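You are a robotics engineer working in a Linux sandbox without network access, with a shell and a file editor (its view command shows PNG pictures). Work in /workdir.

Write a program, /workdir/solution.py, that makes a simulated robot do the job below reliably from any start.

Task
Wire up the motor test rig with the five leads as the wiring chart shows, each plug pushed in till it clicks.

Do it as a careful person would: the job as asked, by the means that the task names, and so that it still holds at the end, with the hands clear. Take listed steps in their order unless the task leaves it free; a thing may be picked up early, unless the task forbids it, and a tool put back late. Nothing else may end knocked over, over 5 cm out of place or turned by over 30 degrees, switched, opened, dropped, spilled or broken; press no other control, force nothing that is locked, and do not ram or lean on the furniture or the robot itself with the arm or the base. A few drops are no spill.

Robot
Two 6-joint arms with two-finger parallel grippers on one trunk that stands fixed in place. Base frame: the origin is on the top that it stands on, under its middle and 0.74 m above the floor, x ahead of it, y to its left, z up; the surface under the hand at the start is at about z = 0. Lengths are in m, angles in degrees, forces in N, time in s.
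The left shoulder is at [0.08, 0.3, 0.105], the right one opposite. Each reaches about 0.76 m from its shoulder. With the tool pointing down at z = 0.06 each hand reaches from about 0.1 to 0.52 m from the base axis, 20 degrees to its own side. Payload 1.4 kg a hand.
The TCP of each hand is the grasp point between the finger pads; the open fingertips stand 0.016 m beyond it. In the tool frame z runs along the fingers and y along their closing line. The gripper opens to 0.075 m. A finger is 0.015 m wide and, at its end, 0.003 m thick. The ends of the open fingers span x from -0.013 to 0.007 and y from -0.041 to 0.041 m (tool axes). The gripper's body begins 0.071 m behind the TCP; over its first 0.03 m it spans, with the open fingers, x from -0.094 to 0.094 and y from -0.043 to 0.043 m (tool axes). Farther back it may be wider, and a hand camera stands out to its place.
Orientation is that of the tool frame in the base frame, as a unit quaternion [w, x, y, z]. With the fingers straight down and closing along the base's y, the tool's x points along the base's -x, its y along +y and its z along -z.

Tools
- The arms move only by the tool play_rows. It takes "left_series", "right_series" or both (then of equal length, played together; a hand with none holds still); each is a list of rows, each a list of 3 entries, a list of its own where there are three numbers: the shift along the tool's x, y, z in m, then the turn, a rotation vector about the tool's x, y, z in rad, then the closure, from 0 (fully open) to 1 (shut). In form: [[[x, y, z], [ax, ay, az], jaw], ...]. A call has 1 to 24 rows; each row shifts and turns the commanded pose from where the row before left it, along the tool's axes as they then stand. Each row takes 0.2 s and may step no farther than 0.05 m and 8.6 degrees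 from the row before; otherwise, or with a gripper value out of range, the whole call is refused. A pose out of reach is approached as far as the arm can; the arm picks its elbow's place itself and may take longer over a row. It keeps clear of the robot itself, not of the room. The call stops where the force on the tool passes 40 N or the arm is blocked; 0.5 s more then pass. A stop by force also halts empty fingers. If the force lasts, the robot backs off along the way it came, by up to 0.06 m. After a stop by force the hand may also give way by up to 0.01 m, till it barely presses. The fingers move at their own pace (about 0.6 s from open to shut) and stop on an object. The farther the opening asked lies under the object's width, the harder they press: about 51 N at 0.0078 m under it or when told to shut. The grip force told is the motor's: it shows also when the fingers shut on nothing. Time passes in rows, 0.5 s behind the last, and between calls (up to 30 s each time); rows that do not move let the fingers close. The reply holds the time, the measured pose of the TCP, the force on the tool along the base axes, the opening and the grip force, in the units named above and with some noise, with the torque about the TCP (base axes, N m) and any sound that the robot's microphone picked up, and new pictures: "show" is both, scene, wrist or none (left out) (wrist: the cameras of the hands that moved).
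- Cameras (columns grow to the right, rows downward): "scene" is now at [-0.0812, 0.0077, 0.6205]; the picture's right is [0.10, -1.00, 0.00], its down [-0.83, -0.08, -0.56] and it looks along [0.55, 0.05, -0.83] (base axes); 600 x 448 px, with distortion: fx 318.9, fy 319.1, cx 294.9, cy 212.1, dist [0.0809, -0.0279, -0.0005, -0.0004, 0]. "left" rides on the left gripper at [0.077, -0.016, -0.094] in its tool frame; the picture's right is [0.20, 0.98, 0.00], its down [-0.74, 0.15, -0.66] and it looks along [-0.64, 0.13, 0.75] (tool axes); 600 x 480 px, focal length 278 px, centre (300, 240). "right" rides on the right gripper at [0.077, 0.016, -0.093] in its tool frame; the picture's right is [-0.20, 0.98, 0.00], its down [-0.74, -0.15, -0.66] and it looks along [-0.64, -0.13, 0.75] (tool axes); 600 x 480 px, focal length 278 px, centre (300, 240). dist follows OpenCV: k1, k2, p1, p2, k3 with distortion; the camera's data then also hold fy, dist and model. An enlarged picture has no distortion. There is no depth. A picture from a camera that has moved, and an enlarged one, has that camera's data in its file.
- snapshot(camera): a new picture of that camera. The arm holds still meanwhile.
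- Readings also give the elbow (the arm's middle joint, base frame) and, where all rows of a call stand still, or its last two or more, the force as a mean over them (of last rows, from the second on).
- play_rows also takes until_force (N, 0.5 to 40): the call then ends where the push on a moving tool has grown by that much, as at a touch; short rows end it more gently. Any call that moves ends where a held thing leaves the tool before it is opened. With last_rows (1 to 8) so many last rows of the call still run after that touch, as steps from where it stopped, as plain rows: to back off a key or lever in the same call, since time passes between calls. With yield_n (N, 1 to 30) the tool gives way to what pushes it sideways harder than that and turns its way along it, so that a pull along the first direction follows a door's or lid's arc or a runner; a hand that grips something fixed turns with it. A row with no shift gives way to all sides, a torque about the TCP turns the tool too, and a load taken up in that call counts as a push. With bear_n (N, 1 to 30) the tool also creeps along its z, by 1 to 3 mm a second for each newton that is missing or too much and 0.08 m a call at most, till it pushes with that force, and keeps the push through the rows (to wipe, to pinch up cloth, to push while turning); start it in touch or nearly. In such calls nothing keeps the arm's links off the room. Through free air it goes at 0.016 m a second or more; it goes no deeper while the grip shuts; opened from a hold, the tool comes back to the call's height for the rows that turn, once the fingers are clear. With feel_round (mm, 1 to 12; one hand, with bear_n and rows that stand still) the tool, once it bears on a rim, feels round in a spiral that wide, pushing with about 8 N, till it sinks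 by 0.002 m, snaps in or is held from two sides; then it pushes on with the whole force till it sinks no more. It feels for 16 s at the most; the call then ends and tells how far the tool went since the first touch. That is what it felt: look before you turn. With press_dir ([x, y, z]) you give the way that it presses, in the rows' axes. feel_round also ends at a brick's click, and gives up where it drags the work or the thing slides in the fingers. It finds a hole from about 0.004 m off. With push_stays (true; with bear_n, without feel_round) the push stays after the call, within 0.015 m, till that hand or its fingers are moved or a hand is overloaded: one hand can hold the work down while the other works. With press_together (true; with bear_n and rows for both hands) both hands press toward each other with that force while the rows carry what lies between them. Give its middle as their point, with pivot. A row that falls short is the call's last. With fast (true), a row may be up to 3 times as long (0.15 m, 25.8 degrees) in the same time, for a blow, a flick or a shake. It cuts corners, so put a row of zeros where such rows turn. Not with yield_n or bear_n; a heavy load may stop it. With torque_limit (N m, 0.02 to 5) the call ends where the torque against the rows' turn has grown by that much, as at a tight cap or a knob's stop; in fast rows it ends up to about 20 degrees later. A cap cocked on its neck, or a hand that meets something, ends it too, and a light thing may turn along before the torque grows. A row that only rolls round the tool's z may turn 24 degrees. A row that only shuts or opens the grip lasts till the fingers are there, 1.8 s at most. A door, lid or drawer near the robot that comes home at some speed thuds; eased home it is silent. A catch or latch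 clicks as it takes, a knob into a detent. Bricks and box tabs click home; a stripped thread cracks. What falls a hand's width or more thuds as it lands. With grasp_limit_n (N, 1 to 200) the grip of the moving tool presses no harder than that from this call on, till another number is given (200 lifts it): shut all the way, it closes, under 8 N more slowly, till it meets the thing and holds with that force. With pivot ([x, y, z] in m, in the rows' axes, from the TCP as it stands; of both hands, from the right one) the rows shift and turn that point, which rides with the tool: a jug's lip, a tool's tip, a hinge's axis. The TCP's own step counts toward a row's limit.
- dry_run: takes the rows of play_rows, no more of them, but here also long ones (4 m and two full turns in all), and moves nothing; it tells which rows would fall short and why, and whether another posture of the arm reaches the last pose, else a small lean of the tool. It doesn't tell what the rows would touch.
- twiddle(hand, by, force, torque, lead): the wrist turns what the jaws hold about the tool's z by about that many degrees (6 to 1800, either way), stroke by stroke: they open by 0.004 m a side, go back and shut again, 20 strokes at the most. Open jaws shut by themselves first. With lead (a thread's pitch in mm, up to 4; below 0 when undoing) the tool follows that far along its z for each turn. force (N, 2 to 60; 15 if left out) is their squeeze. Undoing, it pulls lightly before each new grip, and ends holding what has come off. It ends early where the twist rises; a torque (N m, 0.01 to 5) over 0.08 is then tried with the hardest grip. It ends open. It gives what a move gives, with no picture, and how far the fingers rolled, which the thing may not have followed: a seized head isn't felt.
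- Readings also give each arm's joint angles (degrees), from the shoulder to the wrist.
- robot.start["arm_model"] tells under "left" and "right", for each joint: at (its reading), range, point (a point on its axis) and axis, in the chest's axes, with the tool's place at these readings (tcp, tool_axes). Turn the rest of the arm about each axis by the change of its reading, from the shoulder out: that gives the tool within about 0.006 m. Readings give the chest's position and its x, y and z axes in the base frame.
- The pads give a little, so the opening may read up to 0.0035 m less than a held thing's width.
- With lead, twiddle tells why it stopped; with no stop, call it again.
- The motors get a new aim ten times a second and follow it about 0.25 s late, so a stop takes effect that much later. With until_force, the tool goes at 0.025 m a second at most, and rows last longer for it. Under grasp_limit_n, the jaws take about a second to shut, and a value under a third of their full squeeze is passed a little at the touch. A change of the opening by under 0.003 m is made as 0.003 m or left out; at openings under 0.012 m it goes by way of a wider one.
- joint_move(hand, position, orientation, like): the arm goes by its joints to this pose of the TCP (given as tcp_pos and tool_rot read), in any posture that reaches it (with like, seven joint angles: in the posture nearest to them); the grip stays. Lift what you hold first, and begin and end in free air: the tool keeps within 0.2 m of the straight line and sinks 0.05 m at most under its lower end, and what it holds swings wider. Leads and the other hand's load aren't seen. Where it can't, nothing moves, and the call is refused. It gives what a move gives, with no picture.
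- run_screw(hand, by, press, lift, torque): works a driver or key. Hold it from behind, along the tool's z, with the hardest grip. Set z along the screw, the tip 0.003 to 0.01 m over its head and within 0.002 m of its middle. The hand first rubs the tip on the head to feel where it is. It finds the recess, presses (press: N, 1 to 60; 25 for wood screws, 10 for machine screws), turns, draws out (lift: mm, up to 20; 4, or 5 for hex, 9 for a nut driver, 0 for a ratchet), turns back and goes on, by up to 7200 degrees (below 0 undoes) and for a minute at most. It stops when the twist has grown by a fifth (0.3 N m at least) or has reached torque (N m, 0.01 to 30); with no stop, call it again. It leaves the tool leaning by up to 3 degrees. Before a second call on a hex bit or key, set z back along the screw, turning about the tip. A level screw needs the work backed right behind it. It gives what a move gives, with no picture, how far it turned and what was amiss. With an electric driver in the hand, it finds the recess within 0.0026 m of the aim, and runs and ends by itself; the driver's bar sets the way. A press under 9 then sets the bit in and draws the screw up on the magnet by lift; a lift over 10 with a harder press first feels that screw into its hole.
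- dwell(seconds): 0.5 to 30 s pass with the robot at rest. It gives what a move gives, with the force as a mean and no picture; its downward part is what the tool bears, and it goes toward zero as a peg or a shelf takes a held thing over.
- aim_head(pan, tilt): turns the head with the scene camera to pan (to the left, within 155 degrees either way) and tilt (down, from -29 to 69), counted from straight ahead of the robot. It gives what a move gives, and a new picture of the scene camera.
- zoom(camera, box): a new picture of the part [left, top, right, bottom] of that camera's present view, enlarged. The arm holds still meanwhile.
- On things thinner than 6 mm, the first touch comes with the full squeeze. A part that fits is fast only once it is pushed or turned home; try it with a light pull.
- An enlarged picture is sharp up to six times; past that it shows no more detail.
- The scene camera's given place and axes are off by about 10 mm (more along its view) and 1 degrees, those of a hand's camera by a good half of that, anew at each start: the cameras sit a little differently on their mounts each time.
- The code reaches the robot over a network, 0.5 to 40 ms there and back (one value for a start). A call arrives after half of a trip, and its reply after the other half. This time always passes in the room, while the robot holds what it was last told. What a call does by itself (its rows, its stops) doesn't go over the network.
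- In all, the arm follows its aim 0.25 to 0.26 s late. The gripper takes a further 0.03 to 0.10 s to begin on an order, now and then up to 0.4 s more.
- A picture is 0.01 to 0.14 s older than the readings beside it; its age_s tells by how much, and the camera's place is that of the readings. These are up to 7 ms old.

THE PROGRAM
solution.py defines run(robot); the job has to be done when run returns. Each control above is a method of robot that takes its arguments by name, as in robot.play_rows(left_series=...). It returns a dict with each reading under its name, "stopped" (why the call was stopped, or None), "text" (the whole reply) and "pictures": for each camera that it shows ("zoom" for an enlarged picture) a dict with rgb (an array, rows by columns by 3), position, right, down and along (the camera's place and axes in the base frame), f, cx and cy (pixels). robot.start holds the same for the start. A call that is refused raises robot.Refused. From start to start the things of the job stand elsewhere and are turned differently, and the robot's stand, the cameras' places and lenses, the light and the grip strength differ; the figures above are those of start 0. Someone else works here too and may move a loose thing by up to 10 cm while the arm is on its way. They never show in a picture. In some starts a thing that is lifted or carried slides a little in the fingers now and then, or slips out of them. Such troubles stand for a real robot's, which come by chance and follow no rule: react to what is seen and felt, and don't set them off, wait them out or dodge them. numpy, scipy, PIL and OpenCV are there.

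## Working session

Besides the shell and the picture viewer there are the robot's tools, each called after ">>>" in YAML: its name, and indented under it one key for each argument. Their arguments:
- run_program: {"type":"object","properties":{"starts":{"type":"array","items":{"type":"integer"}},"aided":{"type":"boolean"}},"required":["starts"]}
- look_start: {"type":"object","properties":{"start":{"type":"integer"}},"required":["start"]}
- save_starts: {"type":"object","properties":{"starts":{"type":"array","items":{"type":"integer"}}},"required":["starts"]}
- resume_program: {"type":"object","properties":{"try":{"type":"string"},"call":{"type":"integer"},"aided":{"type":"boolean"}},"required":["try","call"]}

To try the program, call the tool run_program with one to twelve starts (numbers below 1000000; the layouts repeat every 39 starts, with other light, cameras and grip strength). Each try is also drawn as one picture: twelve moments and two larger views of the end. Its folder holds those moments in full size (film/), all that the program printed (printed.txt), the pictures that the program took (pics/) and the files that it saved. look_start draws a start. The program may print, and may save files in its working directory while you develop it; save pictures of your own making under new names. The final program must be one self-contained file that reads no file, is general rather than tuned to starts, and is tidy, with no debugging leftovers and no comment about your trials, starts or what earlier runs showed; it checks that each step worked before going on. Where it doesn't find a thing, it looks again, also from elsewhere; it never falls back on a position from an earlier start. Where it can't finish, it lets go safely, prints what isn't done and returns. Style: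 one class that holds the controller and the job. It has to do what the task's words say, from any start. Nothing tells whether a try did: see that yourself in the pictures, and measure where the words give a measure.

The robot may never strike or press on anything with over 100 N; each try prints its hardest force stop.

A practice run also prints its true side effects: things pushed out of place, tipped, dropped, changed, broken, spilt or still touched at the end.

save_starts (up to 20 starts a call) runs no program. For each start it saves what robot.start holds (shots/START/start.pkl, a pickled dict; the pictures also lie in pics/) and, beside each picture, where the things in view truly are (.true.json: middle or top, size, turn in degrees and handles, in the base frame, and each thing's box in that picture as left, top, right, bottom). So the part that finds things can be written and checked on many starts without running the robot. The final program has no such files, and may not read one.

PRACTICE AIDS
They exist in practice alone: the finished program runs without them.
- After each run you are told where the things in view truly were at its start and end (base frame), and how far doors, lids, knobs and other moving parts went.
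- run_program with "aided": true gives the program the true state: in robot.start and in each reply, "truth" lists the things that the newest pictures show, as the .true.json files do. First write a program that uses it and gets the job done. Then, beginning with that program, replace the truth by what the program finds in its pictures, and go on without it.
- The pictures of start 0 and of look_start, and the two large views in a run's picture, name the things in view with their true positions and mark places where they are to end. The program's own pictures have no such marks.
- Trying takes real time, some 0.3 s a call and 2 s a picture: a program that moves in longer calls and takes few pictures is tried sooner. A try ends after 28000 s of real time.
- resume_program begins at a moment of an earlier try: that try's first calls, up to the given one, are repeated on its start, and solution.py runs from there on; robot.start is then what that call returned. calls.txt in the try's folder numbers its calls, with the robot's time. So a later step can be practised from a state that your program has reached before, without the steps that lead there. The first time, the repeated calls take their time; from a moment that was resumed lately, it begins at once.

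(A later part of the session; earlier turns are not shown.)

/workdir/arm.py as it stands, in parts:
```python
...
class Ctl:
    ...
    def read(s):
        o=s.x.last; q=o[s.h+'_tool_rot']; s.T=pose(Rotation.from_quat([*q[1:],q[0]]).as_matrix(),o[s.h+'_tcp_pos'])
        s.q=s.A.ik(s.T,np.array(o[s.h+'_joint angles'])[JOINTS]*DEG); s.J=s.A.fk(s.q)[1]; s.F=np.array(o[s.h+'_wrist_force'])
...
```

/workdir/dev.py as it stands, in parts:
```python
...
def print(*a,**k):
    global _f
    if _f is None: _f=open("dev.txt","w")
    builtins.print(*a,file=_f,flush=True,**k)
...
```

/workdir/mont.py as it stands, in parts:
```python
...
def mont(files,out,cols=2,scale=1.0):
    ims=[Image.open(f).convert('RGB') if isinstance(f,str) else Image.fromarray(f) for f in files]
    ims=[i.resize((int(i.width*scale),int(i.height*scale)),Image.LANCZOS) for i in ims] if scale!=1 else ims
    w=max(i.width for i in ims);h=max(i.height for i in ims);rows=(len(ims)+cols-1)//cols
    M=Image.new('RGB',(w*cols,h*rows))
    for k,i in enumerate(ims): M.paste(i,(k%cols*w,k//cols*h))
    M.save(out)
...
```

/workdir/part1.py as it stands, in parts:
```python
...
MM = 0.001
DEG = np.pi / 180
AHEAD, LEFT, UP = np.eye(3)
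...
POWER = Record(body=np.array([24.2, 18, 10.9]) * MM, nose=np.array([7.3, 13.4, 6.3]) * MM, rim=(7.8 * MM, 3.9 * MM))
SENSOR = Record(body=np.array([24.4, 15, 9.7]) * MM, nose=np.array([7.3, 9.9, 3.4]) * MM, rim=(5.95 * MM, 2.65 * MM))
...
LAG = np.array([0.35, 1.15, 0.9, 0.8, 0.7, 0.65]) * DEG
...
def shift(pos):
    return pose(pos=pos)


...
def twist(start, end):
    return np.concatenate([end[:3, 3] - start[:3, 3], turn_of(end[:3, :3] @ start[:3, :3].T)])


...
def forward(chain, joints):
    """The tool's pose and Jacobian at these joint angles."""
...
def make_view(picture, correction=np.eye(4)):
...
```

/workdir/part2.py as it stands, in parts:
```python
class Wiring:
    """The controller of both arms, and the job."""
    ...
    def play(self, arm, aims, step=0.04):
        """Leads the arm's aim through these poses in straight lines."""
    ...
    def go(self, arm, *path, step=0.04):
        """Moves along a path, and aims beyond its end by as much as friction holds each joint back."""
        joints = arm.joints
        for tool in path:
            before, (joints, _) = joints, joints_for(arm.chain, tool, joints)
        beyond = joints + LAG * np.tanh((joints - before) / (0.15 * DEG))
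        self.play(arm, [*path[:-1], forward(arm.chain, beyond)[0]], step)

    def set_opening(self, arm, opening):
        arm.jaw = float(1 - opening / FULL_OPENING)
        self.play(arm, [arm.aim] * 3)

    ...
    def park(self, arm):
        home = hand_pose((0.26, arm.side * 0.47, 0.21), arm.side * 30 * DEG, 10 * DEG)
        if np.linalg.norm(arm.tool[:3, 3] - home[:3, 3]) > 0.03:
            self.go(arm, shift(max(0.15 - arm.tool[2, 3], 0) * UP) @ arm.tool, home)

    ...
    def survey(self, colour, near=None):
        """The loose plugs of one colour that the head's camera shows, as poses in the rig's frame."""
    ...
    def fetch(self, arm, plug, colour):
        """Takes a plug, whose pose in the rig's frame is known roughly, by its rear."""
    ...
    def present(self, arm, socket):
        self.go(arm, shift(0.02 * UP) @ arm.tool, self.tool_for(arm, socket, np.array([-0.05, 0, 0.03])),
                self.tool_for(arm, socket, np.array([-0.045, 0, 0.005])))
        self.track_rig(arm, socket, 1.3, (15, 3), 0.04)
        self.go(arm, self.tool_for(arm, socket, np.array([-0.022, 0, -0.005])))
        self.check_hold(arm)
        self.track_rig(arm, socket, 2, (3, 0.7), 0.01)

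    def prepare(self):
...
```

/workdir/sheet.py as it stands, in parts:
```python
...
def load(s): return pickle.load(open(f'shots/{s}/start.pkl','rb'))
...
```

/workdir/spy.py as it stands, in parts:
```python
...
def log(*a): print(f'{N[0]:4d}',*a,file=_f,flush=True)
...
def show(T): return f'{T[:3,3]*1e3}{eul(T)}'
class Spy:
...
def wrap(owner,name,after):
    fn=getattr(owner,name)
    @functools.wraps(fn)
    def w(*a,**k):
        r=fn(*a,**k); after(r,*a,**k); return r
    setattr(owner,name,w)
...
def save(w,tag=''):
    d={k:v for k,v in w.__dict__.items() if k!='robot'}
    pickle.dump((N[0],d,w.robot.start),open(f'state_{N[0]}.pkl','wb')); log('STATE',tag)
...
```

```bash
cd /workdir && cat part2.py && cat spy.py && cat solution.py
```

```text
class Wiring:
    """The controller of both arms, and the job."""

    def __init__(self, robot):
        self.robot = robot
        self.arms = [Record(name=name, side=side, chain=make_chain(robot.start, name), jaw=0.0, rig=None,
                            correction=np.eye(4), held=None) for name, side in (("left", 1), ("right", -1))]
        self.take_readings(robot.start)
        for arm in self.arms:
            arm.aim = arm.tool
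            arm.mount = inverse(arm.tool) @ make_view(robot.start["pictures"][arm.name]).camera
        self.rig, self.labels, self.seated = None, [], set()

    # Readings and moves

    def take_readings(self, reply):
        for arm in self.arms:
            w, x, y, z = reply[arm.name + "_tool_rot"]
            arm.tool = pose(Rotation.from_quat([x, y, z, w]).as_matrix(), reply[arm.name + "_tcp_pos"])
            arm.joints, _ = joints_for(arm.chain, arm.tool, np.array(reply[arm.name + "_joint angles"])[JOINTS] * DEG)
            arm.force = np.array(reply[arm.name + "_wrist_force"])
            arm.opening = reply[arm.name + "_grip_width"]
        self.clicked = "click" in reply["text"]

    def play(self, arm, aims, step=0.04):
        """Leads the arm's aim through these poses in straight lines."""
        rows = []
        for aim in aims:
            change = inverse(arm.aim) @ aim
            spin = turn_of(change[:3, :3])
            count = int(max(np.linalg.norm(change[:3, 3]) / step, np.linalg.norm(spin) / (8 * DEG))) + 1
            rows += [[(turn(spin * k / count).T @ change[:3, 3] / count).tolist(), (spin / count).tolist(), arm.jaw]
                     for k in range(count)]
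            arm.aim = aim
        for first in range(0, len(rows), 24):
            reply = self.robot.play_rows(**{arm.name + "_series": rows[first:first + 24]})
            self.take_readings(reply)
            if reply["stopped"]:
                arm.aim = arm.tool
                raise Setback(f"the {arm.name} arm was stopped: {reply['stopped']}")

    def go(self, arm, *path, step=0.04):
        """Moves along a path, and aims beyond its end by as much as friction holds each joint back."""
        joints = arm.joints
        for tool in path:
            before, (joints, _) = joints, joints_for(arm.chain, tool, joints)
        beyond = joints + LAG * np.tanh((joints - before) / (0.15 * DEG))
        self.play(arm, [*path[:-1], forward(arm.chain, beyond)[0]], step)

    def set_opening(self, arm, opening):
        arm.jaw = float(1 - opening / FULL_OPENING)
        self.play(arm, [arm.aim] * 3)

    def reset_aim(self, arm, tool):
        """Goes to a pose in free air by the joints, after which the arm's aim is known again."""
        x, y, z, w = Rotation.from_matrix(tool[:3, :3]).as_quat().tolist()
        self.take_readings(self.robot.joint_move(hand=arm.name, position=tool[:3, 3].tolist(), orientation=[w, x, y, z]))
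        arm.aim = tool

    def park(self, arm):
        home = hand_pose((0.26, arm.side * 0.47, 0.21), arm.side * 30 * DEG, 10 * DEG)
        if np.linalg.norm(arm.tool[:3, 3] - home[:3, 3]) > 0.03:
            self.go(arm, shift(max(0.15 - arm.tool[2, 3], 0) * UP) @ arm.tool, home)

    # Looking

    def zoom(self, camera, uv, power, size):
        half = np.array(size) / power / 2
        uv = np.clip(uv, half, size - half)
        return self.robot.zoom(camera=camera, box=np.concatenate([uv - half, uv + half]).tolist())["pictures"]["zoom"]

    def look(self, arm, point, power):
        """A view from the hand's camera, enlarged about a point of the base frame."""
        lens = self.robot.start["pictures"][arm.name]
        cam = apply(inverse(arm.tool @ arm.mount), point)
        uv = cam[:2] / max(cam[2], 0.01) * lens["f"] + (lens["cx"], lens["cy"])
        picture = self.zoom(arm.name, uv, power, lens["rgb"].shape[1::-1])
        view = make_view(picture, arm.correction)
        view.tool, view.opening = view.camera @ inverse(arm.mount), arm.opening
        return view

    def overlook(self, point, power):
        """A view from the head's camera, enlarged about a point of the base frame."""
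        return make_view(self.zoom("scene", pixels(self.scene, np.eye(4), point), power, self.scene.rgb.shape[1::-1]))

    def calibrate_camera(self, arm):
        """Finds how the hand's camera sits, from where it shows the open fingers' ends."""
        views = []
        for k in range(6):
            self.go(arm, hand_pose((0.25 - 0.012 * k, arm.side * (0.27 - 0.035 * (k % 3)), 0.13), 0, 5 * DEG))
            views.append(self.look(arm, apply(arm.tool, HEEL - 10 * MM * UP), 2))
            tips = find_fingertips(views[-2:]) if k else None
            if tips is None:
                continue
            view = views[-2]
            ends = HEEL + np.array([[-0.3, -1.5, -0.3], [-0.3, 1.5, -0.3]]) * MM + np.outer((-0.5, 0.5), view.opening * LEFT)
            marks = point_marks(view, ends, tips, np.full(2, 4.0), np.zeros(2))
            eye, sigma = arm.mount[:3, 3], np.array([5 * MM] * 3 + [0.5 * DEG] * 3)
            delta = solve_pose([marks], view.tool, eye, sigma, np.zeros(6), 100)
            if (abs(delta) < 3.5 * sigma).all():
                mount = inverse(nudged(np.eye(4), eye, delta)) @ arm.mount
                arm.correction, arm.mount = inverse(arm.mount) @ mount, mount
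                return
        raise Setback(f"the {arm.name} camera does not show the fingers")

    def find_rig(self):
        """Finds the boxes with the head's camera and learns their labels."""
        sigma = np.array([0.06, 0.06, 0.012, 0.02, 0.02, 0.1])
        ahead = [self.overlook((0.39, y, 0.03), 3) for y in (0.17, -0.02, -0.2)]
        guesses = sorted(itertools.product((0.39, 0.33, 0.45), np.arange(-0.15, 0.26, 0.05)),
                         key=lambda g: np.hypot(3 * (g[0] - 0.39), g[1] - 0.06))
        for x, y in guesses:
            fit = fit_rig(ahead, shift((x, y, 0)), [], SOCKETS, np.zeros(3), sigma, 0.045)
            if len(fit.rims) >= 7:
                break
        else:
            raise Setback("the rig is not in sight")
        views = [self.overlook(apply(fit.pose, on_face(y, SOCKET_Z)), 6) for y in (0.112, 0.0, -0.105, -0.2)]
        self.rig = fit_rig(views, fit.pose, [], SOCKETS, np.zeros(3), sigma).pose
        self.labels = learn_labels(views, self.rig)
        for arm in self.arms:
            arm.rig = shift(-self.rig[2, 3] * UP) @ levelled(self.rig)

    def open_sockets(self):
        return [socket for socket in SOCKETS if socket not in self.seated]

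    def survey(self, colour, near=None):
        """The loose plugs of one colour that the head's camera shows, as poses in the rig's frame."""
        found = []
        for y in (0.17, -0.03, -0.25) if near is None else (near,):
            view = self.overlook(apply(self.rig, (-0.1, y, 0)), 2.6)
            for score, plug in spot_plugs(view, self.rig, colour, (-0.1, y), (0.2, 0.22)):
                fit = fit_plug(view, plug, colour, (3, 3, 2, 3, 3, 10), (3, 2, 1.5, 1))
                plug = inverse(self.rig) @ fit.pose
                if score > 0.8 and fit.agree > 0.5 and plug[0, 3] < 0 and all(np.linalg.norm(twist(plug, p)[:3]) > 0.012 for p in found):
                    found.append(plug)
        return found

    # Fetching a plug

    def sight_plug(self, arm, plug, colour, reach):
        """Finds a lying plug with the hand's camera, within reach of where it is expected."""
        view = self.look(arm, apply(plug, -12 * MM * AHEAD), 2.5)
        bench = shift(-PLUGS[colour].body[2] / 2 * UP) @ levelled(plug)
        fits = [fit_plug(view, spot, colour, (6, 6, 6, 8, 6, 12), (4, 3, 2, 1.5, 1, 0.7))
                for _, spot in spot_plugs(view, bench, colour, (-0.012, 0), (reach + 0.03, reach + 0.03))[:3]]
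        fits = [f for f in fits if f.agree > 0.55 and np.linalg.norm(twist(f.pose, plug)[:2]) < reach]
        if not fits:
            raise Setback(f"the {colour} plug is not where it was")
        return upright(min(fits, key=lambda f: np.linalg.norm(twist(f.pose, plug)[:2])).pose, colour)

    def follow_plug(self, arm, plug, colour):
        view = self.look(arm, apply(plug, -12 * MM * AHEAD), 4)
        fit = fit_plug(view, plug, colour, (4, 4, 4, 3, 3, 4), (4, 3, 2, 1.5, 1, 0.7, 0.5))
        if fit.agree < 0.5:
            raise Setback(f"the {colour} plug is not where it was")
        return upright(fit.pose, colour)

    def fetch(self, arm, plug, colour):
        """Takes a plug, whose pose in the rig's frame is known roughly, by its rear."""
        plug, grip = arm.rig @ levelled(plug), grip_pose(colour)
        arm.jaw = float(1 - (PLUGS[colour].body[1] + 14 * MM) / FULL_OPENING)
        self.go(arm, shift(0.13 * UP) @ plug @ grip, shift(0.06 * UP) @ plug @ grip)
        plug = self.sight_plug(arm, plug, colour, 0.035)
        self.go(arm, shift(0.018 * UP) @ plug @ grip)
        plug = self.follow_plug(arm, plug, colour)
        self.go(arm, shift(-1 * MM * UP) @ plug @ grip, step=0.01)
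        plug = self.follow_plug(arm, plug, colour)
        self.set_opening(arm, 0)
        arm.held = Record(colour=colour, pose=inverse(arm.tool) @ plug)
        self.go(arm, shift(0.04 * UP) @ arm.tool, step=0.02)
        self.check_hold(arm)

    def check_hold(self, arm):
        """Measures how the plug sits between the fingers."""
        held = arm.held
        view = self.look(arm, apply(arm.tool @ held.pose, -14 * MM * AHEAD), 4.5)
        axis = unit(held.pose[:3, 0] * (1, 0, 1))
        start = pose(np.array([axis, LEFT, np.cross(axis, LEFT)]).T, held.pose[:3, 3] * (1, 0, 1))
        fit = fit_plug(view, view.tool @ start, held.colour, (3, 1, 3, 1.5, 5, 1), (3, 2, 1.5, 1, 0.7, 0.5))
        held.pose = inverse(view.tool) @ fit.pose
        return fit

    # Plugging in

    def track_rig(self, arm, socket, power, doubt, reach=0.0):
        view = self.look(arm, apply(arm.rig @ seat_of(socket), (0, 0, -5 * MM)), power)
        sigma = np.repeat(doubt, 3) * np.repeat((MM, DEG), 3)
        fit = fit_rig([view], arm.rig, self.labels, self.open_sockets(), seat_of(socket)[:3, 3], sigma, reach)
        arm.rig = fit.pose
        return view, fit

    def tool_for(self, arm, socket, tip):
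        """The tool's pose that holds the plug straight, with its tip at this offset from the socket's mouth."""
        return arm.rig @ seat_of(socket) @ shift(tip - plug_for(socket).nose[0] * AHEAD) @ inverse(arm.held.pose)

    def present(self, arm, socket):
        self.go(arm, shift(0.02 * UP) @ arm.tool, self.tool_for(arm, socket, np.array([-0.05, 0, 0.03])),
                self.tool_for(arm, socket, np.array([-0.045, 0, 0.005])))
        self.track_rig(arm, socket, 1.3, (15, 3), 0.04)
        self.go(arm, self.tool_for(arm, socket, np.array([-0.022, 0, -0.005])))
        self.check_hold(arm)
        self.track_rig(arm, socket, 2, (3, 0.7), 0.01)

    def prepare(self):
        for arm in self.arms:
            self.reset_aim(arm, hand_pose((0.3, arm.side * 0.29, 0.15), 0, 5 * DEG))
            self.calibrate_camera(arm)
            self.park(arm)
        self.scene = make_view(self.robot.aim_head(pan=0, tilt=57)["pictures"]["scene"])
        self.find_rig()


def upright(plug, colour):
    """A plug's pose with its y level (a round one) or its z upward (a flat one), which looks the same."""
    if PLUGS[colour] is ROUND:
        across = unit(np.cross(UP, plug[:3, 0]))
        return pose(np.array([plug[:3, 0], across, np.cross(plug[:3, 0], across)]).T, plug[:3, 3])
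    return plug if plug[2, 2] > 0 else plug @ pose(turn(np.pi * AHEAD))
"""dev only: logs what job.py does"""
import sys,pickle,functools,time,os
import numpy as np, cv2
from PIL import Image
import job
from job import *
np.set_printoptions(precision=1,suppress=True,linewidth=220)
_f=open('dev.txt','w'); N=[0]; PIC=[0]
def log(*a): print(f'{N[0]:4d}',*a,file=_f,flush=True)
def eul(T): return Rotation.from_matrix(T[:3,:3]).as_euler('xyz',degrees=True)
def show(T): return f'{T[:3,3]*1e3}{eul(T)}'
class Spy:
    def __init__(s,robot): s._r=robot; s.start=robot.start; s.Refused=robot.Refused; s.last=robot.start
    def __getattr__(s,name):
        def call(**k):
            o=getattr(s._r,name)(**k); N[0]+=1
            if 'left_tcp_pos' in o: s.last=o
            known=('time:','left_','right_','chest','head','left joints','right joints','taken')
            extra=[l for l in o['text'].split('\n') if not l.startswith(known) and 'times; it has' not in l and l]
            if extra: log('   #',extra)
            return o
        return call
def wrap(owner,name,after):
    fn=getattr(owner,name)
    @functools.wraps(fn)
    def w(*a,**k):
        r=fn(*a,**k); after(r,*a,**k); return r
    setattr(owner,name,w)
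def keep(tag,im):
    os.makedirs('dbg',exist_ok=True); Image.fromarray(im).save(f'dbg/{N[0]:04d}_{tag}.jpg',quality=88)
def bright(view): return ((np.clip(view.rgb,0,255)/255)**0.7*255).astype(np.uint8).copy()
def dots(im,m,T):
    for p,w,q in zip(pixels(m.view,T,m.points),m.weight,m.found):
        p,q=(tuple(int(c) for c in np.clip(a,-1e3,2e3)*16) for a in (p,q))
        cv2.circle(im,p,14,(0,255,0) if w>0 else (255,0,255),-1,cv2.LINE_AA,4)
        if w>0: cv2.line(im,p,q,(0,255,255),1,cv2.LINE_AA,4)
def after_plug(r,view,start,colour,*a):
    if hasattr(view,'tool'):
        log('    plug',colour,'%.2f'%r.agree,show(r.pose),'in grip',show(grip_pose(colour)@inverse(view.tool)@r.pose))
        im=bright(view)
        if r.marks: dots(im,r.marks,r.pose)
        keep('plug',im)
def after_rig(r,views,*a):
    if hasattr(views[0],'tool'):
        log('    rig',show(r.pose),'rims',''.join(sorted(s[0]+s.split()[1][0] for s in r.rims)),'labels',''.join(sorted(s[0]+s.split()[1][0] for s in r.labels)))
        im=bright(views[0])
        for m in r.edges+r.words: dots(im,m,r.pose)
        keep('rig',im)
wrap(job,'fit_plug',after_plug); wrap(job,'fit_rig',after_rig)
wrap(Wiring,'calibrate_camera',lambda r,s,arm:log('mount',arm.name,arm.mount[:3,3]*1e3,turn_of(arm.correction[:3,:3])/DEG))
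wrap(Wiring,'find_rig',lambda r,s:log('scene rig',show(s.rig)))
wrap(Wiring,'go',lambda r,s,arm,*p,**k:log('  go',arm.name,p[-1][:3,3]*1e3,'miss',twist(p[-1],arm.tool)*([1e3]*3+[57.3]*3),'F',arm.force,'w %.1f'%(arm.opening*1e3)))
def save(w,tag=''):
    d={k:v for k,v in w.__dict__.items() if k!='robot'}
    pickle.dump((N[0],d,w.robot.start),open(f'state_{N[0]}.pkl','wb')); log('STATE',tag)
def restore(robot,path):
    w=Wiring.__new__(Wiring); N[0],d,start=pickle.load(open('/workdir/runs/'+path,'rb')); w.__dict__.update(d)
    w.robot=Spy(robot); w.robot.start=start; return w
import sys; sys.path.insert(0,'/workdir')
from spy import *
def run(robot):
    w=Wiring(Spy(robot)); w.prepare(); save(w)
    P=w.survey('orange'); log([show(p) for p in P])
    arm=w.arms[0]; w.fetch(arm,max(P,key=lambda p:p[1,3]),'orange'); save(w)
    w.present(arm,'tester C'); save(w)
```

```bash
cd /workdir && ls runs/016_start0 runs/016_start0/dbg runs/016_start0/pics | head -80; cat runs/016_start0/dev.txt; cat arm.py; cat mont.py
```

```text
runs/016_start0:
calls.txt
dbg
dev.txt
film
film.png
pics
printed.txt
solution.py
state_20.pkl
state_32.pkl
state_37.pkl

runs/016_start0/dbg:
0025_plug.jpg
0027_plug.jpg
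0029_plug.jpg
0032_plug.jpg
0034_rig.jpg
0036_plug.jpg
0037_rig.jpg

runs/016_start0/pics:
000_left.json
000_left.png
000_right.json
000_right.png
000_scene.json
000_scene.png
003_zoom.json
003_zoom.png
005_zoom.json
005_zoom.png
010_zoom.json
010_zoom.png
012_zoom.json
012_zoom.png
014_scene.json
014_scene.png
015_zoom.json
015_zoom.png
016_zoom.json
016_zoom.png
017_zoom.json
017_zoom.png
018_zoom.json
018_zoom.png
019_zoom.json
019_zoom.png
020_zoom.json
020_zoom.png
021_zoom.json
021_zoom.png
022_zoom.json
022_zoom.png
023_zoom.json
023_zoom.png
024_zoom.json
024_zoom.png
026_zoom.json
026_zoom.png
028_zoom.json
028_zoom.png
031_zoom.json
031_zoom.png
034_zoom.json
034_zoom.png
036_zoom.json
036_zoom.png
039_zoom.json
039_zoom.png
040_zoom.json
040_zoom.png
   2   go left [250. 270. 130.] miss [-2.2 -1.2  0.3  0.   0.2 -0.7] F [ 0.9 -0.1  0.6] w 75.0
   4   go left [238. 235. 130.] miss [-1.2 -0.6  0.5 -0.2 -0.7 -1.4] F [1.5 0.  0.7] w 75.0
   5 mount left [  85.5  -12.4 -100. ] [ 0.   0.2 -0.1]
   6   go left [260. 470. 210.] miss [ 3.   2.  -3.  -0.1  0.4  0.4] F [-1.2 -1.1 -1.8] w 75.0
   8   go right [ 250. -270.  130.] miss [-4.3 -1.7  2.4  0.1  0.1  0.5] F [ 0.9 -0.8  0. ] w 75.0
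  10   go right [ 238. -235.  130.] miss [ 0.8 -2.6 -2.   0.  -0.   1.5] F [ 0.3 -0.1  0. ] w 75.0
  11 mount right [  86.7   17.9 -101.2] [ 0.1 -0.1  0.3]
  12   go right [ 260. -470.  210.] miss [ 1.6 -4.9 -3.7 -0.1  0.3 -0.3] F [-0.6  0.7 -1.1] w 75.0
  20 scene rig [371.1  64.7  -0.5][ 0.3  0.9 -0.4]
  20 STATE 
  23 ['[-43.4  71.2   5.2][ 0.  -0.4  6.7]', '[-55.8  22.    5.6][-0.  -0.1  3.1]']
  24   go left [302.5 133.3  76.6] miss [-11.7   4.9  -8.8   1.9   3.2  -0.8] F [1.  1.2 0.4] w 26.5
  25     plug orange 0.80 [344.3 140.2   2. ][-0.   2.9  5.9] in grip [ 30.8  -5.3 -51.4][-2.2  0.1  0.2]
  25     plug orange 0.83 [330.6  91.5   4. ][-0.1  2.9  1.5] in grip [ 12.3 -52.3 -48.5][-2.1 -0.1 -4.2]
  26   go left [319.1 137.6  32.7] miss [-5.9  3.6 -5.5  1.5  1.3  0.5] F [-0.3 -0.7 -0.1] w 26.5
  27     plug orange 0.79 [345.6 141.6   2.4][-0.   2.6  5.8] in grip [  8.8  -3.6 -11.1][-1.5 -1.5 -0.6]
  28   go left [320.3 139.   13.9] miss [-4.6  1.3  1.6  0.9  1.2 -0.3] F [-3.2  0.8  9.1] w 26.2
  29     plug orange 0.60 [345.8 143.    1.8][-0.   2.5  5.7] in grip [ 5.9 -0.9 -0.2][-1.1 -1.2  0.1]
  31   go left [318.6 136.8  55. ] miss [ 0.8 -0.8  1.7 -0.4 -0.4 -0.1] F [-0.3 -0.5 -0.6] w 10.5
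  32     plug orange 0.20 [346.8 138.3  44.9][-0.4  1.6  4.8] in grip [ 3.1 -0.4  1.2][ 0.  -1.2 -0.4]
  32 STATE 
  33   go left [287.8  37.4  50.2] miss [-4.7  0.7 -5.1  0.6  1.8 -1.4] F [-1.   0.7  0.3] w 10.5
  34     rig [388.7  71.5  -4.9][-0.9  2.2 -0.9] rims mAmSsOtAtCtP labels mAmSsOtCtP
  35   go left [329.7  45.2  38.1] miss [-0.6  3.8 -1.8  0.6  0.2  0.9] F [-1.1  1.8 -0.3] w 10.5
  36     plug orange 0.45 [354.8  47.9  25.4][-0.5  2.4 -1.9] in grip [ 1.  -1.3  2. ][ 0.  -1.1 -2.3]
  37     rig [388.9  70.4  -3.4][-1.2  2.  -1.3] rims tAtPtS labels tPtS
  37 STATE 
from vis import *
JOINTS=[0,1,3,4,5,6]
class Arm:
    def __init__(s,start,hand):
        m=start['arm_model'][hand]; s.hand=hand
        chest=pose(np.array(start['chest axes']).T,start['chest position'])
        s.at=np.array(m['at'])[JOINTS]*DEG; s.range=np.array(m['range'])[JOINTS]*DEG
        s.axes=unit(np.array(m['axis'])[JOINTS]@chest[:3,:3].T); s.points=apply(chest,np.array(m['point'])[JOINTS])
        s.tool=chest@pose(Rotation.from_matrix(np.array(m['tool_axes']).T).as_matrix(),m['tcp'])
    def fk(s,q):
        T=np.eye(4); ax=[];pt=[]
        for a,p,d in zip(s.axes,s.points,q-s.at):
            ax.append(T[:3,:3]@a); pt.append(apply(T,p)); R=turn(a*d); T=T@pose(R,p-R@p)
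        T=T@s.tool; ax=np.array(ax)
        return T,np.vstack([np.cross(ax,T[:3,3]-np.array(pt)).T,ax.T])
    def ik(s,T,q):
        for _ in range(8):
            C,J=s.fk(q); e=np.r_[T[:3,3]-C[:3,3],turn_of(T[:3,:3]@C[:3,:3].T)]
            q=q+np.linalg.solve(J,e)
        return q
STIFF=np.array([80,80,80,15,15,15.]); BAND=np.array([0.4,1.1,1.05,0.9,0.8,0.75])*DEG
def quat(R): q=Rotation.from_matrix(R).as_quat(); return [float(q[3]),*map(float,q[:3])]
class Ctl:
    def __init__(s,x,h,start):
        s.x,s.h,s.A=x,h,Arm(start,h); s.jaw=0; s.lag=np.array([-BAND,BAND]); s.read(); s.C=s.T
    def read(s):
        o=s.x.last; q=o[s.h+'_tool_rot']; s.T=pose(Rotation.from_quat([*q[1:],q[0]]).as_matrix(),o[s.h+'_tcp_pos'])
        s.q=s.A.ik(s.T,np.array(o[s.h+'_joint angles'])[JOINTS]*DEG); s.J=s.A.fk(s.q)[1]; s.F=np.array(o[s.h+'_wrist_force'])
    def sync(s,T):
        s.x.call('joint_move',hand=s.h,position=list(T[:3,3]),orientation=quat(T[:3,:3])); s.C=T; s.read()
    def play(s,Ts,step=0.04,**k):
        rows=[]
        for T in Ts:
            D=inverse(s.C)@T; rv=turn_of(D[:3,:3]); n=max(1,int(np.ceil(max(np.linalg.norm(D[:3,3])/step,np.linalg.norm(rv)/0.14))))
            for i in range(n): rows.append([list(turn(rv*i/n).T@D[:3,3]/n),list(rv/n),s.jaw])
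            s.C=T
        o=s.x.call('play_rows',**{s.h+'_series':rows},**k); s.read(); return o
    def fine(s,T,dead=0.08*DEG,**k):
        q0=s.q; q=s.A.ik(T,s.q); e=q-s.q; go=abs(e)>dead; side=(e>0)*1; J=np.arange(6)
        c=np.where(go,q+s.lag[side,J],s.q+s.lag.mean(0))
        o=s.play([s.A.fk(c)[0]],**k)
        moved=go&((s.q-q0)*np.sign(e)>0.1*DEG)
        s.info='e%s miss%s'%(e/DEG,(s.q-q)/DEG)
        return o
import sys,numpy as np
from PIL import Image
def mont(files,out,cols=2,scale=1.0):
    ims=[Image.open(f).convert('RGB') if isinstance(f,str) else Image.fromarray(f) for f in files]
    ims=[i.resize((int(i.width*scale),int(i.height*scale)),Image.LANCZOS) for i in ims] if scale!=1 else ims
    w=max(i.width for i in ims);h=max(i.height for i in ims);rows=(len(ims)+cols-1)//cols
    M=Image.new('RGB',(w*cols,h*rows))
    for k,i in enumerate(ims): M.paste(i,(k%cols*w,k//cols*h))
    M.save(out)
if __name__=='__main__':
    mont(sys.argv[4:],sys.argv[1],int(sys.argv[2]),float(sys.argv[3]))
```

View /workdir/start0/pics/000_scene.png

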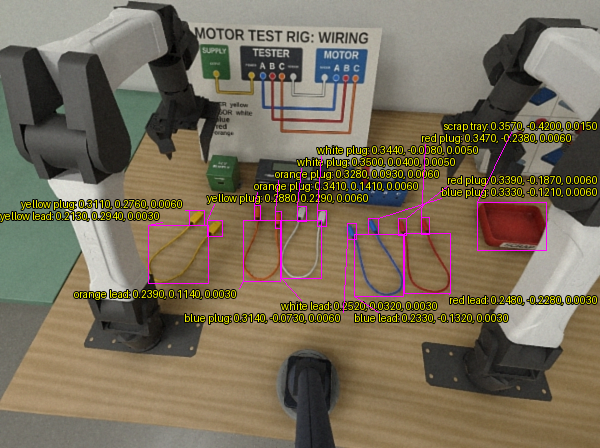

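```bash
cd /workdir && python3 mont.py m.png 2 1.0 runs/016_start0/pics/031_zoom.png runs/016_start0/pics/036_zoom.png runs/016_start0/pics/039_zoom.png runs/016_start0/pics/040_zoom.png && cat runs/016_start0/calls.txt | tail -22
```

```text
16 11.0 s zoom
17 11.3 s zoom
18 11.4 s zoom
19 11.4 s zoom
20 11.5 s zoom
21 11.6 s zoom
22 11.7 s zoom
23 11.8 s zoom
24 14.6 s play_rows
25 14.6 s zoom
26 15.6 s play_rows
27 15.6 s zoom
28 16.6 s play_rows
29 16.6 s zoom
30 17.9 s play_rows
31 19.2 s play_rows
32 19.2 s zoom
33 21.0 s play_rows
34 21.0 s zoom
35 22.2 s play_rows
36 22.2 s zoom
37 22.3 s zoom
```

View /workdir/m.png

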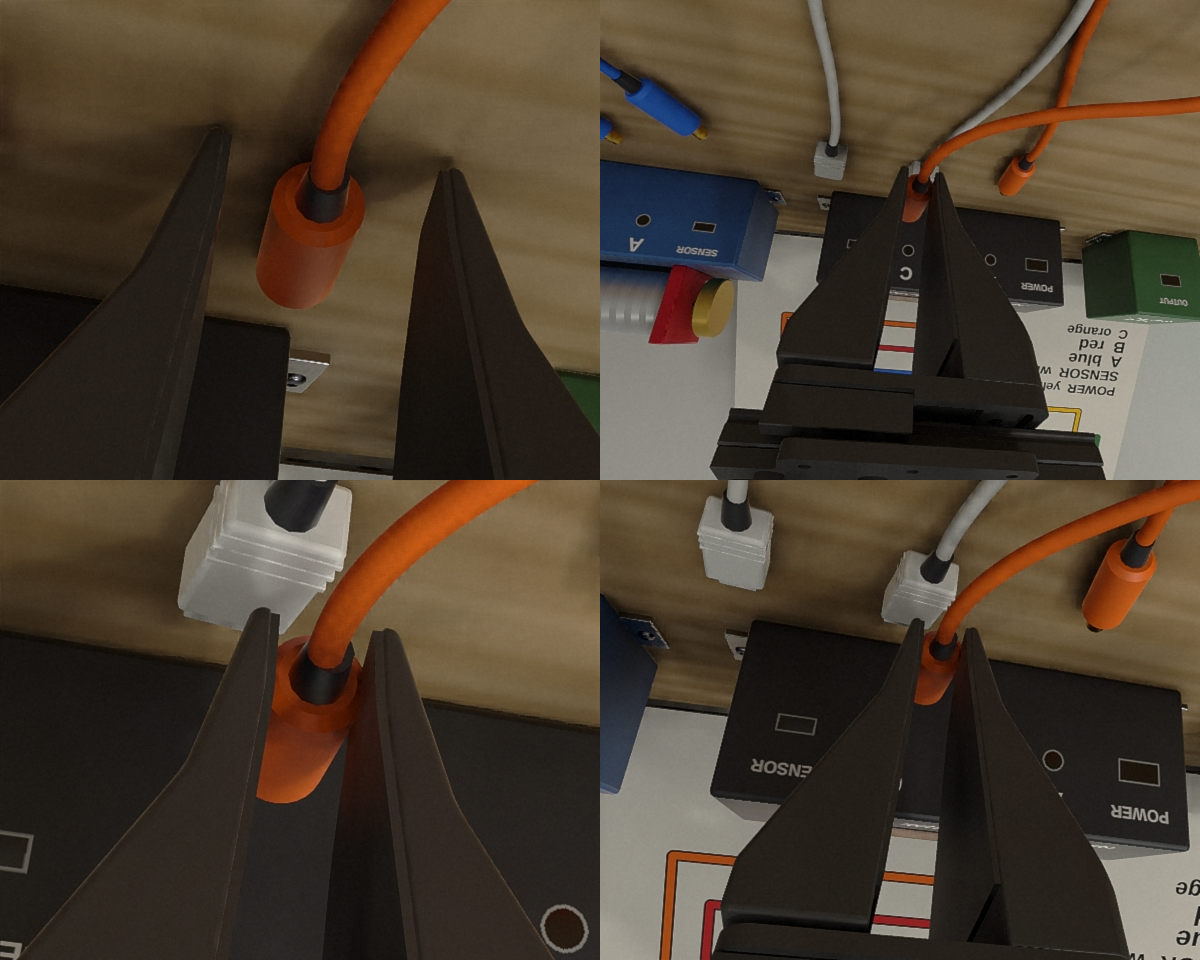

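```bash
cd /workdir && python3 - <<'E'
import re
s=open('part2.py').read()
s=s.replace('''        beyond = joints + LAG * np.tanh((joints - before) / (0.15 * DEG))
        self.play(arm, [*path[:-1], forward(arm.chain, beyond)[0]], step)
''','''        self.play(arm, [*path[:-1]], step)
        way = joints - before
        lag = LAG * np.tanh(way / (0.15 * DEG))
        length = max(np.linalg.norm(twist(forward(arm.chain, before)[0], path[-1]) * (1, 1, 1, 0.2, 0.2, 0.2)), 1e-6)
        left = [d for d in (24 * MM, 12 * MM, 5 * MM, 1.5 * MM) if d < length] + [0]
        self.play(arm, [forward(arm.chain, joints + lag - way * d / length)[0] for d in left], step)
''')
s=s.replace("np.array([5 * MM] * 3 + [0.5 * DEG] * 3)","np.array([8 * MM] * 3 + [0.5 * DEG] * 3)")
open('part2.py','w').write(s)
E
cat > solution.py <<'E'
import sys; sys.path.insert(0,'/workdir')
from spy import *
import pickle
def run(robot):
    w=Wiring(Spy(robot)); w.prepare(); save(w)
    out=[]
    for colour,socket,a in (('yellow','tester POWER',0),('orange','tester C',0),('white','motor SENSOR',1),('blue','motor A',1),('red','motor B',1),('yellow','supply OUTPUT',0)):
        arm=w.arms[a]
        try:
            P=w.survey(colour); log(colour,[show(p) for p in P])
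            p=(max if socket[0]=='s' or colour=='orange' else min)(P,key=lambda p:p[1,3])
            w.fetch(arm,p,colour)
            down=shift(-0.04*UP)@arm.tool
            w.present(arm,socket); save(w)
            w.go(arm,shift((-0.02,0,0.03))@arm.tool,shift(0.04*UP)@down,down); w.set_opening(arm,0.03)
        except (Setback,ValueError) as e: log('EXC',e)
        w.park(arm)
E
cat >> spy.py <<'E'
def keep_view(r,s,arm,*a):
    os.makedirs('views',exist_ok=True)
    pickle.dump(dict(rgb=r.rgb.astype(np.uint8),f=r.f,centre=r.centre,camera=r.camera,tool=r.tool,opening=r.opening,held=arm.held,rig=arm.rig,arm=arm.name),open(f'views/{N[0]:04d}.pkl','wb'))
wrap(Wiring,'look',keep_view)
def load_view(path):
    d=pickle.load(open(path,'rb')); v=make_view(dict(rgb=d['rgb'],f=d['f'],cx=d['centre'][0]+.5,cy=d['centre'][1]+.5,position=d['camera'][:3,3],right=d['camera'][:3,0],down=d['camera'][:3,1],along=d['camera'][:3,2]))
    v.tool,v.opening,v.held,v.rig,v.arm=d['tool'],d['opening'],d['held'],d['rig'],d['arm']; return v
E
cat part1.py part2.py > job.py
```

```text
(no output)
```

>>> run_program:
  starts: [0,11,19]

```text
start 0: the program ran to its end; ended at 153 s after 158 calls; force stops 0; side effects: none; picture: runs/017_start0/film.png
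truly, at the start (base frame, m): yellow lead middle [0.213, 0.294, 0.003]; yellow plug middle [0.311, 0.276, 0.006], turned -115.0 degrees; yellow plug middle [0.288, 0.229, 0.006], turned -115.0 degrees; orange lead middle [0.239, 0.114, 0.003]; orange plug middle [0.341, 0.141, 0.006], turned -83.0 degrees; orange plug middle [0.328, 0.093, 0.006], turned -87.0 degrees; white lead middle [0.252, 0.032, 0.003]; white plug middle [0.35, 0.04, 0.005], turned -101.0 degrees; white plug middle [0.344, -0.008, 0.005], turned -98.0 degrees; blue lead middle [0.233, -0.132, 0.003]; blue plug middle [0.314, -0.073, 0.006], turned -68.0 degrees; blue plug middle [0.333, -0.121, 0.006], turned -68.0 degrees; red lead middle [0.248, -0.228, 0.003]; red plug middle [0.339, -0.187, 0.006], turned -80.0 degrees; red plug middle [0.347, -0.238, 0.006], turned -80.0 degrees; scrap tray middle [0.357, -0.42, 0.015], turned -90.0 degrees
truly, at the end (base frame, m): yellow lead middle [0.214, 0.248, 0.003]; yellow plug middle [0.317, 0.274, 0.006], turned -95.0 degrees; yellow plug middle [0.293, 0.166, 0.006], turned -124.0 degrees; orange lead middle [0.239, 0.114, 0.003]; orange plug middle [0.342, 0.141, 0.006], turned -84.0 degrees; orange plug middle [0.328, 0.092, 0.006], turned -83.0 degrees; white lead middle [0.244, 0.015, 0.003]; white plug middle [0.343, 0.033, 0.005], turned -92.0 degrees; white plug middle [0.339, -0.018, 0.005], turned -97.0 degrees; blue lead middle [0.238, -0.126, 0.003]; blue plug middle [0.316, -0.07, 0.006], turned -74.0 degrees; blue plug middle [0.342, -0.117, 0.006], turned -70.0 degrees; red lead middle [0.252, -0.224, 0.003]; red plug middle [0.339, -0.184, 0.006], turned -86.0 degrees; red plug middle [0.356, -0.234, 0.006], turned -81.0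 degrees; wheel nut middle [0.347, -0.6, 0.094], turned -90.0 degrees

start 11: the program ran to its end; ended at 165 s after 166 calls; force stops 0; side effects: none; picture: runs/017_start11/film.png
truly, at the start (base frame, m): yellow lead middle [0.253, 0.214, 0.003]; yellow plug middle [0.335, 0.27, 0.006], turned -71.0 degrees; yellow plug middle [0.352, 0.221, 0.006], turned -71.0 degrees; orange lead middle [0.212, 0.072, 0.004]; orange plug middle [0.311, 0.057, 0.006], turned -114.0 degrees; orange plug middle [0.288, 0.008, 0.006], turned -115.0 degrees; white lead middle [0.246, -0.007, 0.003]; white plug middle [0.343, 0.019, 0.005], turned -91.0 degrees; white plug middle [0.343, -0.033, 0.005], turned -90.0 degrees; blue lead middle [0.19, -0.093, 0.003]; blue plug middle [0.287, -0.066, 0.006], turned -90.0 degrees; blue plug middle [0.287, -0.118, 0.006], turned -90.0 degrees; red lead middle [0.26, -0.231, 0.003]; red plug middle [0.352, -0.193, 0.006], turned -83.0 degrees; red plug middle [0.359, -0.245, 0.006], turned -83.0 degrees; scrap tray middle [0.357, -0.42, 0.015], turned -90.0 degrees
truly, at the end (base frame, m): yellow lead middle [0.249, 0.212, 0.003]; yellow plug middle [0.334, 0.265, 0.006], turned -70.0 degrees; yellow plug middle [0.349, 0.216, 0.006], turned -74.0 degrees; orange lead middle [0.211, 0.069, 0.003]; orange plug middle [0.309, 0.055, 0.006], turned -115.0 degrees; orange plug middle [0.289, 0.006, 0.006], turned -111.0 degrees; white lead middle [0.245, -0.013, 0.003]; white plug middle [0.343, 0.019, 0.005], turned -87.0 degrees; white plug middle [0.34, -0.039, 0.005], turned -92.0 degrees; blue lead middle [0.195, -0.094, 0.003]; blue plug middle [0.298, -0.055, 0.006], turned -78.0 degrees; blue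 plug middle [0.284, -0.125, 0.006], turned -90.0 degrees; red lead middle [0.261, -0.227, 0.003]; red plug middle [0.351, -0.188, 0.006], turned -86.0 degrees; red plug middle [0.362, -0.245, 0.006], turned -84.0 degrees; wheel nut middle [0.347, -0.6, 0.094], turned -90.0 degrees

start 19: the program ran to its end; ended at 167 s after 166 calls; force stops 0; side effects: none; picture: runs/017_start19/film.png
truly, at the start (base frame, m): yellow lead middle [0.191, 0.192, 0.003]; yellow plug middle [0.29, 0.18, 0.006], turned -112.0 degrees; yellow plug middle [0.271, 0.131, 0.006], turned -112.0 degrees; orange lead middle [0.244, 0.064, 0.003]; orange plug middle [0.336, 0.102, 0.006], turned -82.0 degrees; orange plug middle [0.343, 0.051, 0.006], turned -83.0 degrees; white lead middle [0.214, 0.012, 0.004]; white plug middle [0.313, 0.011, 0.005], turned -107.0 degrees; white plug middle [0.299, -0.048, 0.005], turned -114.0 degrees; blue lead middle [0.226, -0.091, 0.003]; blue plug middle [0.326, -0.09, 0.006], turned -104.0 degrees; blue plug middle [0.313, -0.14, 0.006], turned -104.0 degrees; red lead middle [0.236, -0.334, 0.003]; red plug middle [0.307, -0.264, 0.006], turned -60.0 degrees; red plug middle [0.333, -0.309, 0.006], turned -60.0 degrees; scrap tray middle [0.357, -0.47, 0.015], turned -90.0 degrees
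truly, at the end (base frame, m): yellow lead middle [0.204, 0.177, 0.003]; yellow plug middle [0.305, 0.177, 0.006], turned -104.0 degrees; yellow plug middle [0.285, 0.113, 0.006], turned -116.0 degrees; orange lead middle [0.246, 0.062, 0.003]; orange plug middle [0.34, 0.106, 0.006], turned -78.0 degrees; orange plug middle [0.342, 0.05, 0.006], turned -77.0 degrees; white lead middle [0.209, -0.011, 0.003]; white plug middle [0.315, 0.004, 0.005], turned -90.0 degrees; white plug middle [0.295, -0.051, 0.005], turned -100.0 degrees; blue lead middle [0.224, -0.105, 0.003]; blue plug middle [0.327, -0.09, 0.006], turned -93.0 degrees; blue plug middle [0.312, -0.148, 0.006], turned -101.0 degrees; red lead middle [0.239, -0.314, 0.003]; red plug middle [0.325, -0.25, 0.006], turned -68.0 degrees; red plug middle [0.332, -0.308, 0.006], turned -64.0 degrees; scrap tray middle [0.357, -0.47, 0.015], turned -90.0 degrees
```

```bash
cd /workdir && grep -E "go |EXC|#" runs/017_start0/dev.txt | head -50; grep -h -E "EXC|mount" runs/017_start*/dev.txt; python3 - <<'E'
import glob,pickle,numpy as np
from mont import mont
ims=[]
for r in ('0','11','19'):
    for f in sorted(glob.glob(f'runs/017_start{r}/views/*.pkl')):
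        d=pickle.load(open(f,'rb'))
        if d['held'] is not None and d['f']>1200 and d['opening']<0.02: ims.append(d['rgb'][40:400,150:480]); 
print(len(ims))
mont(ims[1::2],'m.png',6,0.75)
E
```

```text
   2   go left [250. 270. 130.] miss [-0.7 -0.3 -0.3  0.1 -0.4  0.1] F [1.5 0.  0.7] w 75.0
   4   go left [238. 235. 130.] miss [-1.6  1.1  0.6  0.1 -0.3 -0.1] F [1.7 0.8 0.5] w 75.0
   7   go left [260. 470. 210.] miss [-0.3 -0.9 -1.9 -0.4  0.5 -0.2] F [-0.6 -1.4 -2. ] w 75.0
   9   go right [ 250. -270.  130.] miss [ 0.6 -0.5 -0.2  0.1 -0.3 -0.2] F [0.6 0.  1.3] w 75.0
  11   go right [ 238. -235.  130.] miss [-2.1 -0.3  0.9 -0.2 -0.2 -0. ] F [0.6 0.4 0.6] w 75.0
  14   go right [ 260. -470.  210.] miss [-0.2  1.1 -1.9  0.5  0.4  0.4] F [ 0.2  1.3 -1.2] w 75.0
  27    # ["left hand out of reach, approached as far as the arm can: row 4 (row 4: the arm would meet the robot's body; short by 0.006 m and 0.0 degrees)"]
  27   go left [251.7 230.6  77.4] miss [ 0.6 -0.8 12.6 -0.2 -0.2 -0.3] F [1.6 0.6 0.8] w 32.5
  29   go left [268.9 235.3  34. ] miss [-1.2  0.5  8.   0.2  0.7 -0. ] F [ 0.  -0.4  0.6] w 32.5
  31   go left [269.  237.7  15.7] miss [-1.9  1.   7.2  0.5  1.4 -0.1] F [ 0.7 -0.3  0.5] w 32.5
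  34   go left [267.9 238.3  62.8] miss [ 0.4 -0.6 11.8 -0.  -0.1 -0.1] F [ 0.1  0.  -1.2] w 16.5
  36    # ['stopped in row 5 (left hand): the held thing left the tool; the commanded pose is now the measured one']
  36 EXC the left arm was stopped: stopped in row 5 (left hand): the held thing left the tool; the commanded pose is now the measured one
  38   go left [260. 470. 210.] miss [ 0.1 -0.2 -2.5 -0.6  0.6 -0.1] F [-1.3 -1.3 -2.2] w 0.0
  43   go left [302.1 133.3  77.2] miss [-1.8  0.3 -2.2  0.1  0.8 -0.7] F [0.  0.2 0.5] w 26.0
  45   go left [318.1 138.5  32.4] miss [-2.6  1.  -3.2  0.4  0.5 -0.1] F [-0.4  0.   0.3] w 26.0
  47   go left [319.7 140.2  13.7] miss [-5.8  2.   1.8  0.8  1.4 -0.6] F [-3.8 -0.5  8.8] w 25.7
  50   go left [318.  138.   54.9] miss [-0.8  0.4 -0.7 -0.   0.2  0. ] F [ 0.4  0.  -1.3] w 10.5
  53   go left [286.1  37.5  50. ] miss [-2.4  0.8 -2.1  0.1  1.1 -0.6] F [ 0.1 -0.7  1.6] w 10.5
  55   go left [327.6  45.2  37.4] miss [-1.9  2.2 -1.8  0.8  0.3  0.1] F [-1.2  2.  -0.2] w 10.5
  59   go left [317.2 138.4  14.2] miss [-0.9  1.4  1.   0.8  0.4  0.2] F [-1.7  0.4  7.2] w 10.5
  62   go left [260. 470. 210.] miss [ 1.  -0.5 -1.1 -0.3  0.7 -0.3] F [-1.  -1.4 -1.3] w 29.5
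  67   go right [305.1 -11.4  77.2] miss [-2.1 -1.2 -6.7 -0.8  0.6  0.4] F [0.5 0.6 1.5] w 29.5
  69   go right [327.7  -6.2  40.9] miss [-3.1 -4.2 -9.7 -1.3  0.6 -0.2] F [-1.3 -0.2  0.6] w 29.5
  71   go right [327.5  -4.2  20.8] miss [-4.1 -4.8 -0.  -1.1  0.4  0.3] F [-1.7 -1.4  5.5] w 29.3
  74   go right [325.6  -5.1  60.4] miss [-0.7 -2.6 -8.5 -0.8  0.6  0. ] F [ 1.  -0.4 -1.5] w 14.0
  77   go right [297.6 -88.9  48.8] miss [-2.5 -2.6 -7.2 -1.   0.5 -0.1] F [-0.9  0.8  0.7] w 13.8
  79   go right [343.2 -88.4  41.6] miss [-0.9 -1.6 -6.2 -0.9  0.   0.3] F [-2.1 -0.7  0.3] w 13.8
  83   go right [324.9  -7.7  11.9] miss [-4.7 -5.4  8.2 -1.6  0.3  0.5] F [-4.  -0.5 14.6] w 13.8
  86   go right [ 260. -470.  210.] miss [-7.2  5.8 -2.  -0.3  0.4  0.1] F [ 0.2  0.3 -1.7] w 29.7
  91   go right [ 312.9 -124.7   78.3] miss [-3.3 -1.  -6.3 -1.1  0.8  0.5] F [0.7 0.1 0.8] w 25.7
  93   go right [ 314.9 -127.7   35.5] miss [-2.4 -3.6 -6.5 -1.   0.6 -0.2] F [-1.1 -0.7  0.9] w 25.7
  95   go right [ 315.9 -128.8   16. ] miss [-6.2 -4.   1.6 -1.4  1.3  0.8] F [-4.4 -1.5 13.1] w 25.5
  98   go right [ 315.1 -125.6   57.2] miss [-1.7 -1.3 -4.7 -0.2  0.3  0.1] F [-0.2 -0.2 -0.6] w 10.5
 101   go right [ 309.9 -114.2   53.4] miss [-0.4 -2.2 -6.7 -1.2  0.1  0.3] F [-0.2  0.2  0.6] w 10.5
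 103   go right [ 335.2 -119.6   43.4] miss [-3.3 -3.4 -5.6 -1.2  0.6  0.5] F [-1.8 -0.3 -0.9] w 10.5
 107   go right [ 313.4 -126.9   12.5] miss [ 3.6  1.4  4.5  0.6 -1.4 -0. ] F [-2.  -1.6  9.9] w 10.5
 110   go right [ 260. -470.  210.] miss [-1.6  0.9 -1.2 -0.2  0.3  0.1] F [-0.2  1.5 -1.7] w 30.5
 115   go right [ 317.  -238.7   77.9] miss [-1.9  0.3 -5.3 -0.8  0.7  0.4] F [-0.2  0.2  0.6] w 26.5
 117   go right [ 329.1 -241.9   33.4] miss [-2.7 -2.1 -6.3 -0.8  0.8  0.1] F [0.  0.  0.8] w 26.5
 119   go right [ 328.9 -241.4   14.9] miss [-5.9 -1.9  1.2 -1.   1.6  0.2] F [-4.5 -2.7 14.2] w 26.2
 122   go right [ 329.3 -236.8   55.5] miss [-1.1 -0.8 -3.  -0.5 -0.1  0.1] F [ 0.2 -0.6 -0.9] w 10.5
 125   go right [ 304.9 -141.    53. ] miss [-2.1 -1.  -7.7 -1.   0.9  0.4] F [-0.8  0.1  1.1] w 10.5
 127   go right [ 330.9 -148.    42.5] miss [-2.  -2.3 -6.7 -1.4  0.7  0.1] F [-1.6 -1.2 -0.8] w 10.5
 131   go right [ 328.2 -237.6   12.5] miss [ 3.  -0.6  3.  -0.8 -1.2 -0.5] F [-1.8  0.1  7.7] w 10.5
 134   go right [ 260. -470.  210.] miss [ 0.5  0.7 -1.7 -0.5  0.2  0.2] F [-1.2  0.5 -1.8] w 30.5
 139   go left [295.6 278.5  72.7] miss [-1.9 -0.7 -3.7  0.   1.1 -0.5] F [0.6 0.4 0.8] w 32.5
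 141   go left [291.3 276.3  34.6] miss [-1.9  1.2 -3.  -0.   1.   0.1] F [-0.4  0.7  1.9] w 32.5
 143   go left [291.2 276.1  15. ] miss [-5.4  1.5  0.6  0.2  2.1  0.2] F [-3.7  0.5 11.5] w 32.5
 146   go left [292.2 276.5  55.6] miss [-0.9  0.   0.5  0.1 -0.1  0.1] F [ 0.7  0.7 -0.7] w 17.0
   5 mount left [  85.6  -12.2 -100. ] [ 0.   0.1 -0.1]
  12 mount right [  86.8   17.8 -101. ] [ 0.1 -0.   0.2]
  36 EXC the left arm was stopped: stopped in row 5 (left hand): the held thing left the tool; the commanded pose is now the measured one
   5 mount left [ 74.2 -15.9 -84.6] [ 0.1  0.  -0.3]
  12 mount right [ 77.4   8.  -93.4] [ 0.  -0.1  0.2]
   5 mount left [ 81.  -18.1 -89.2] [ 0.1  0.1 -0.8]
  12 mount right [ 85.9  17.9 -90.8] [ 0.   0.  -0.3]
35
```

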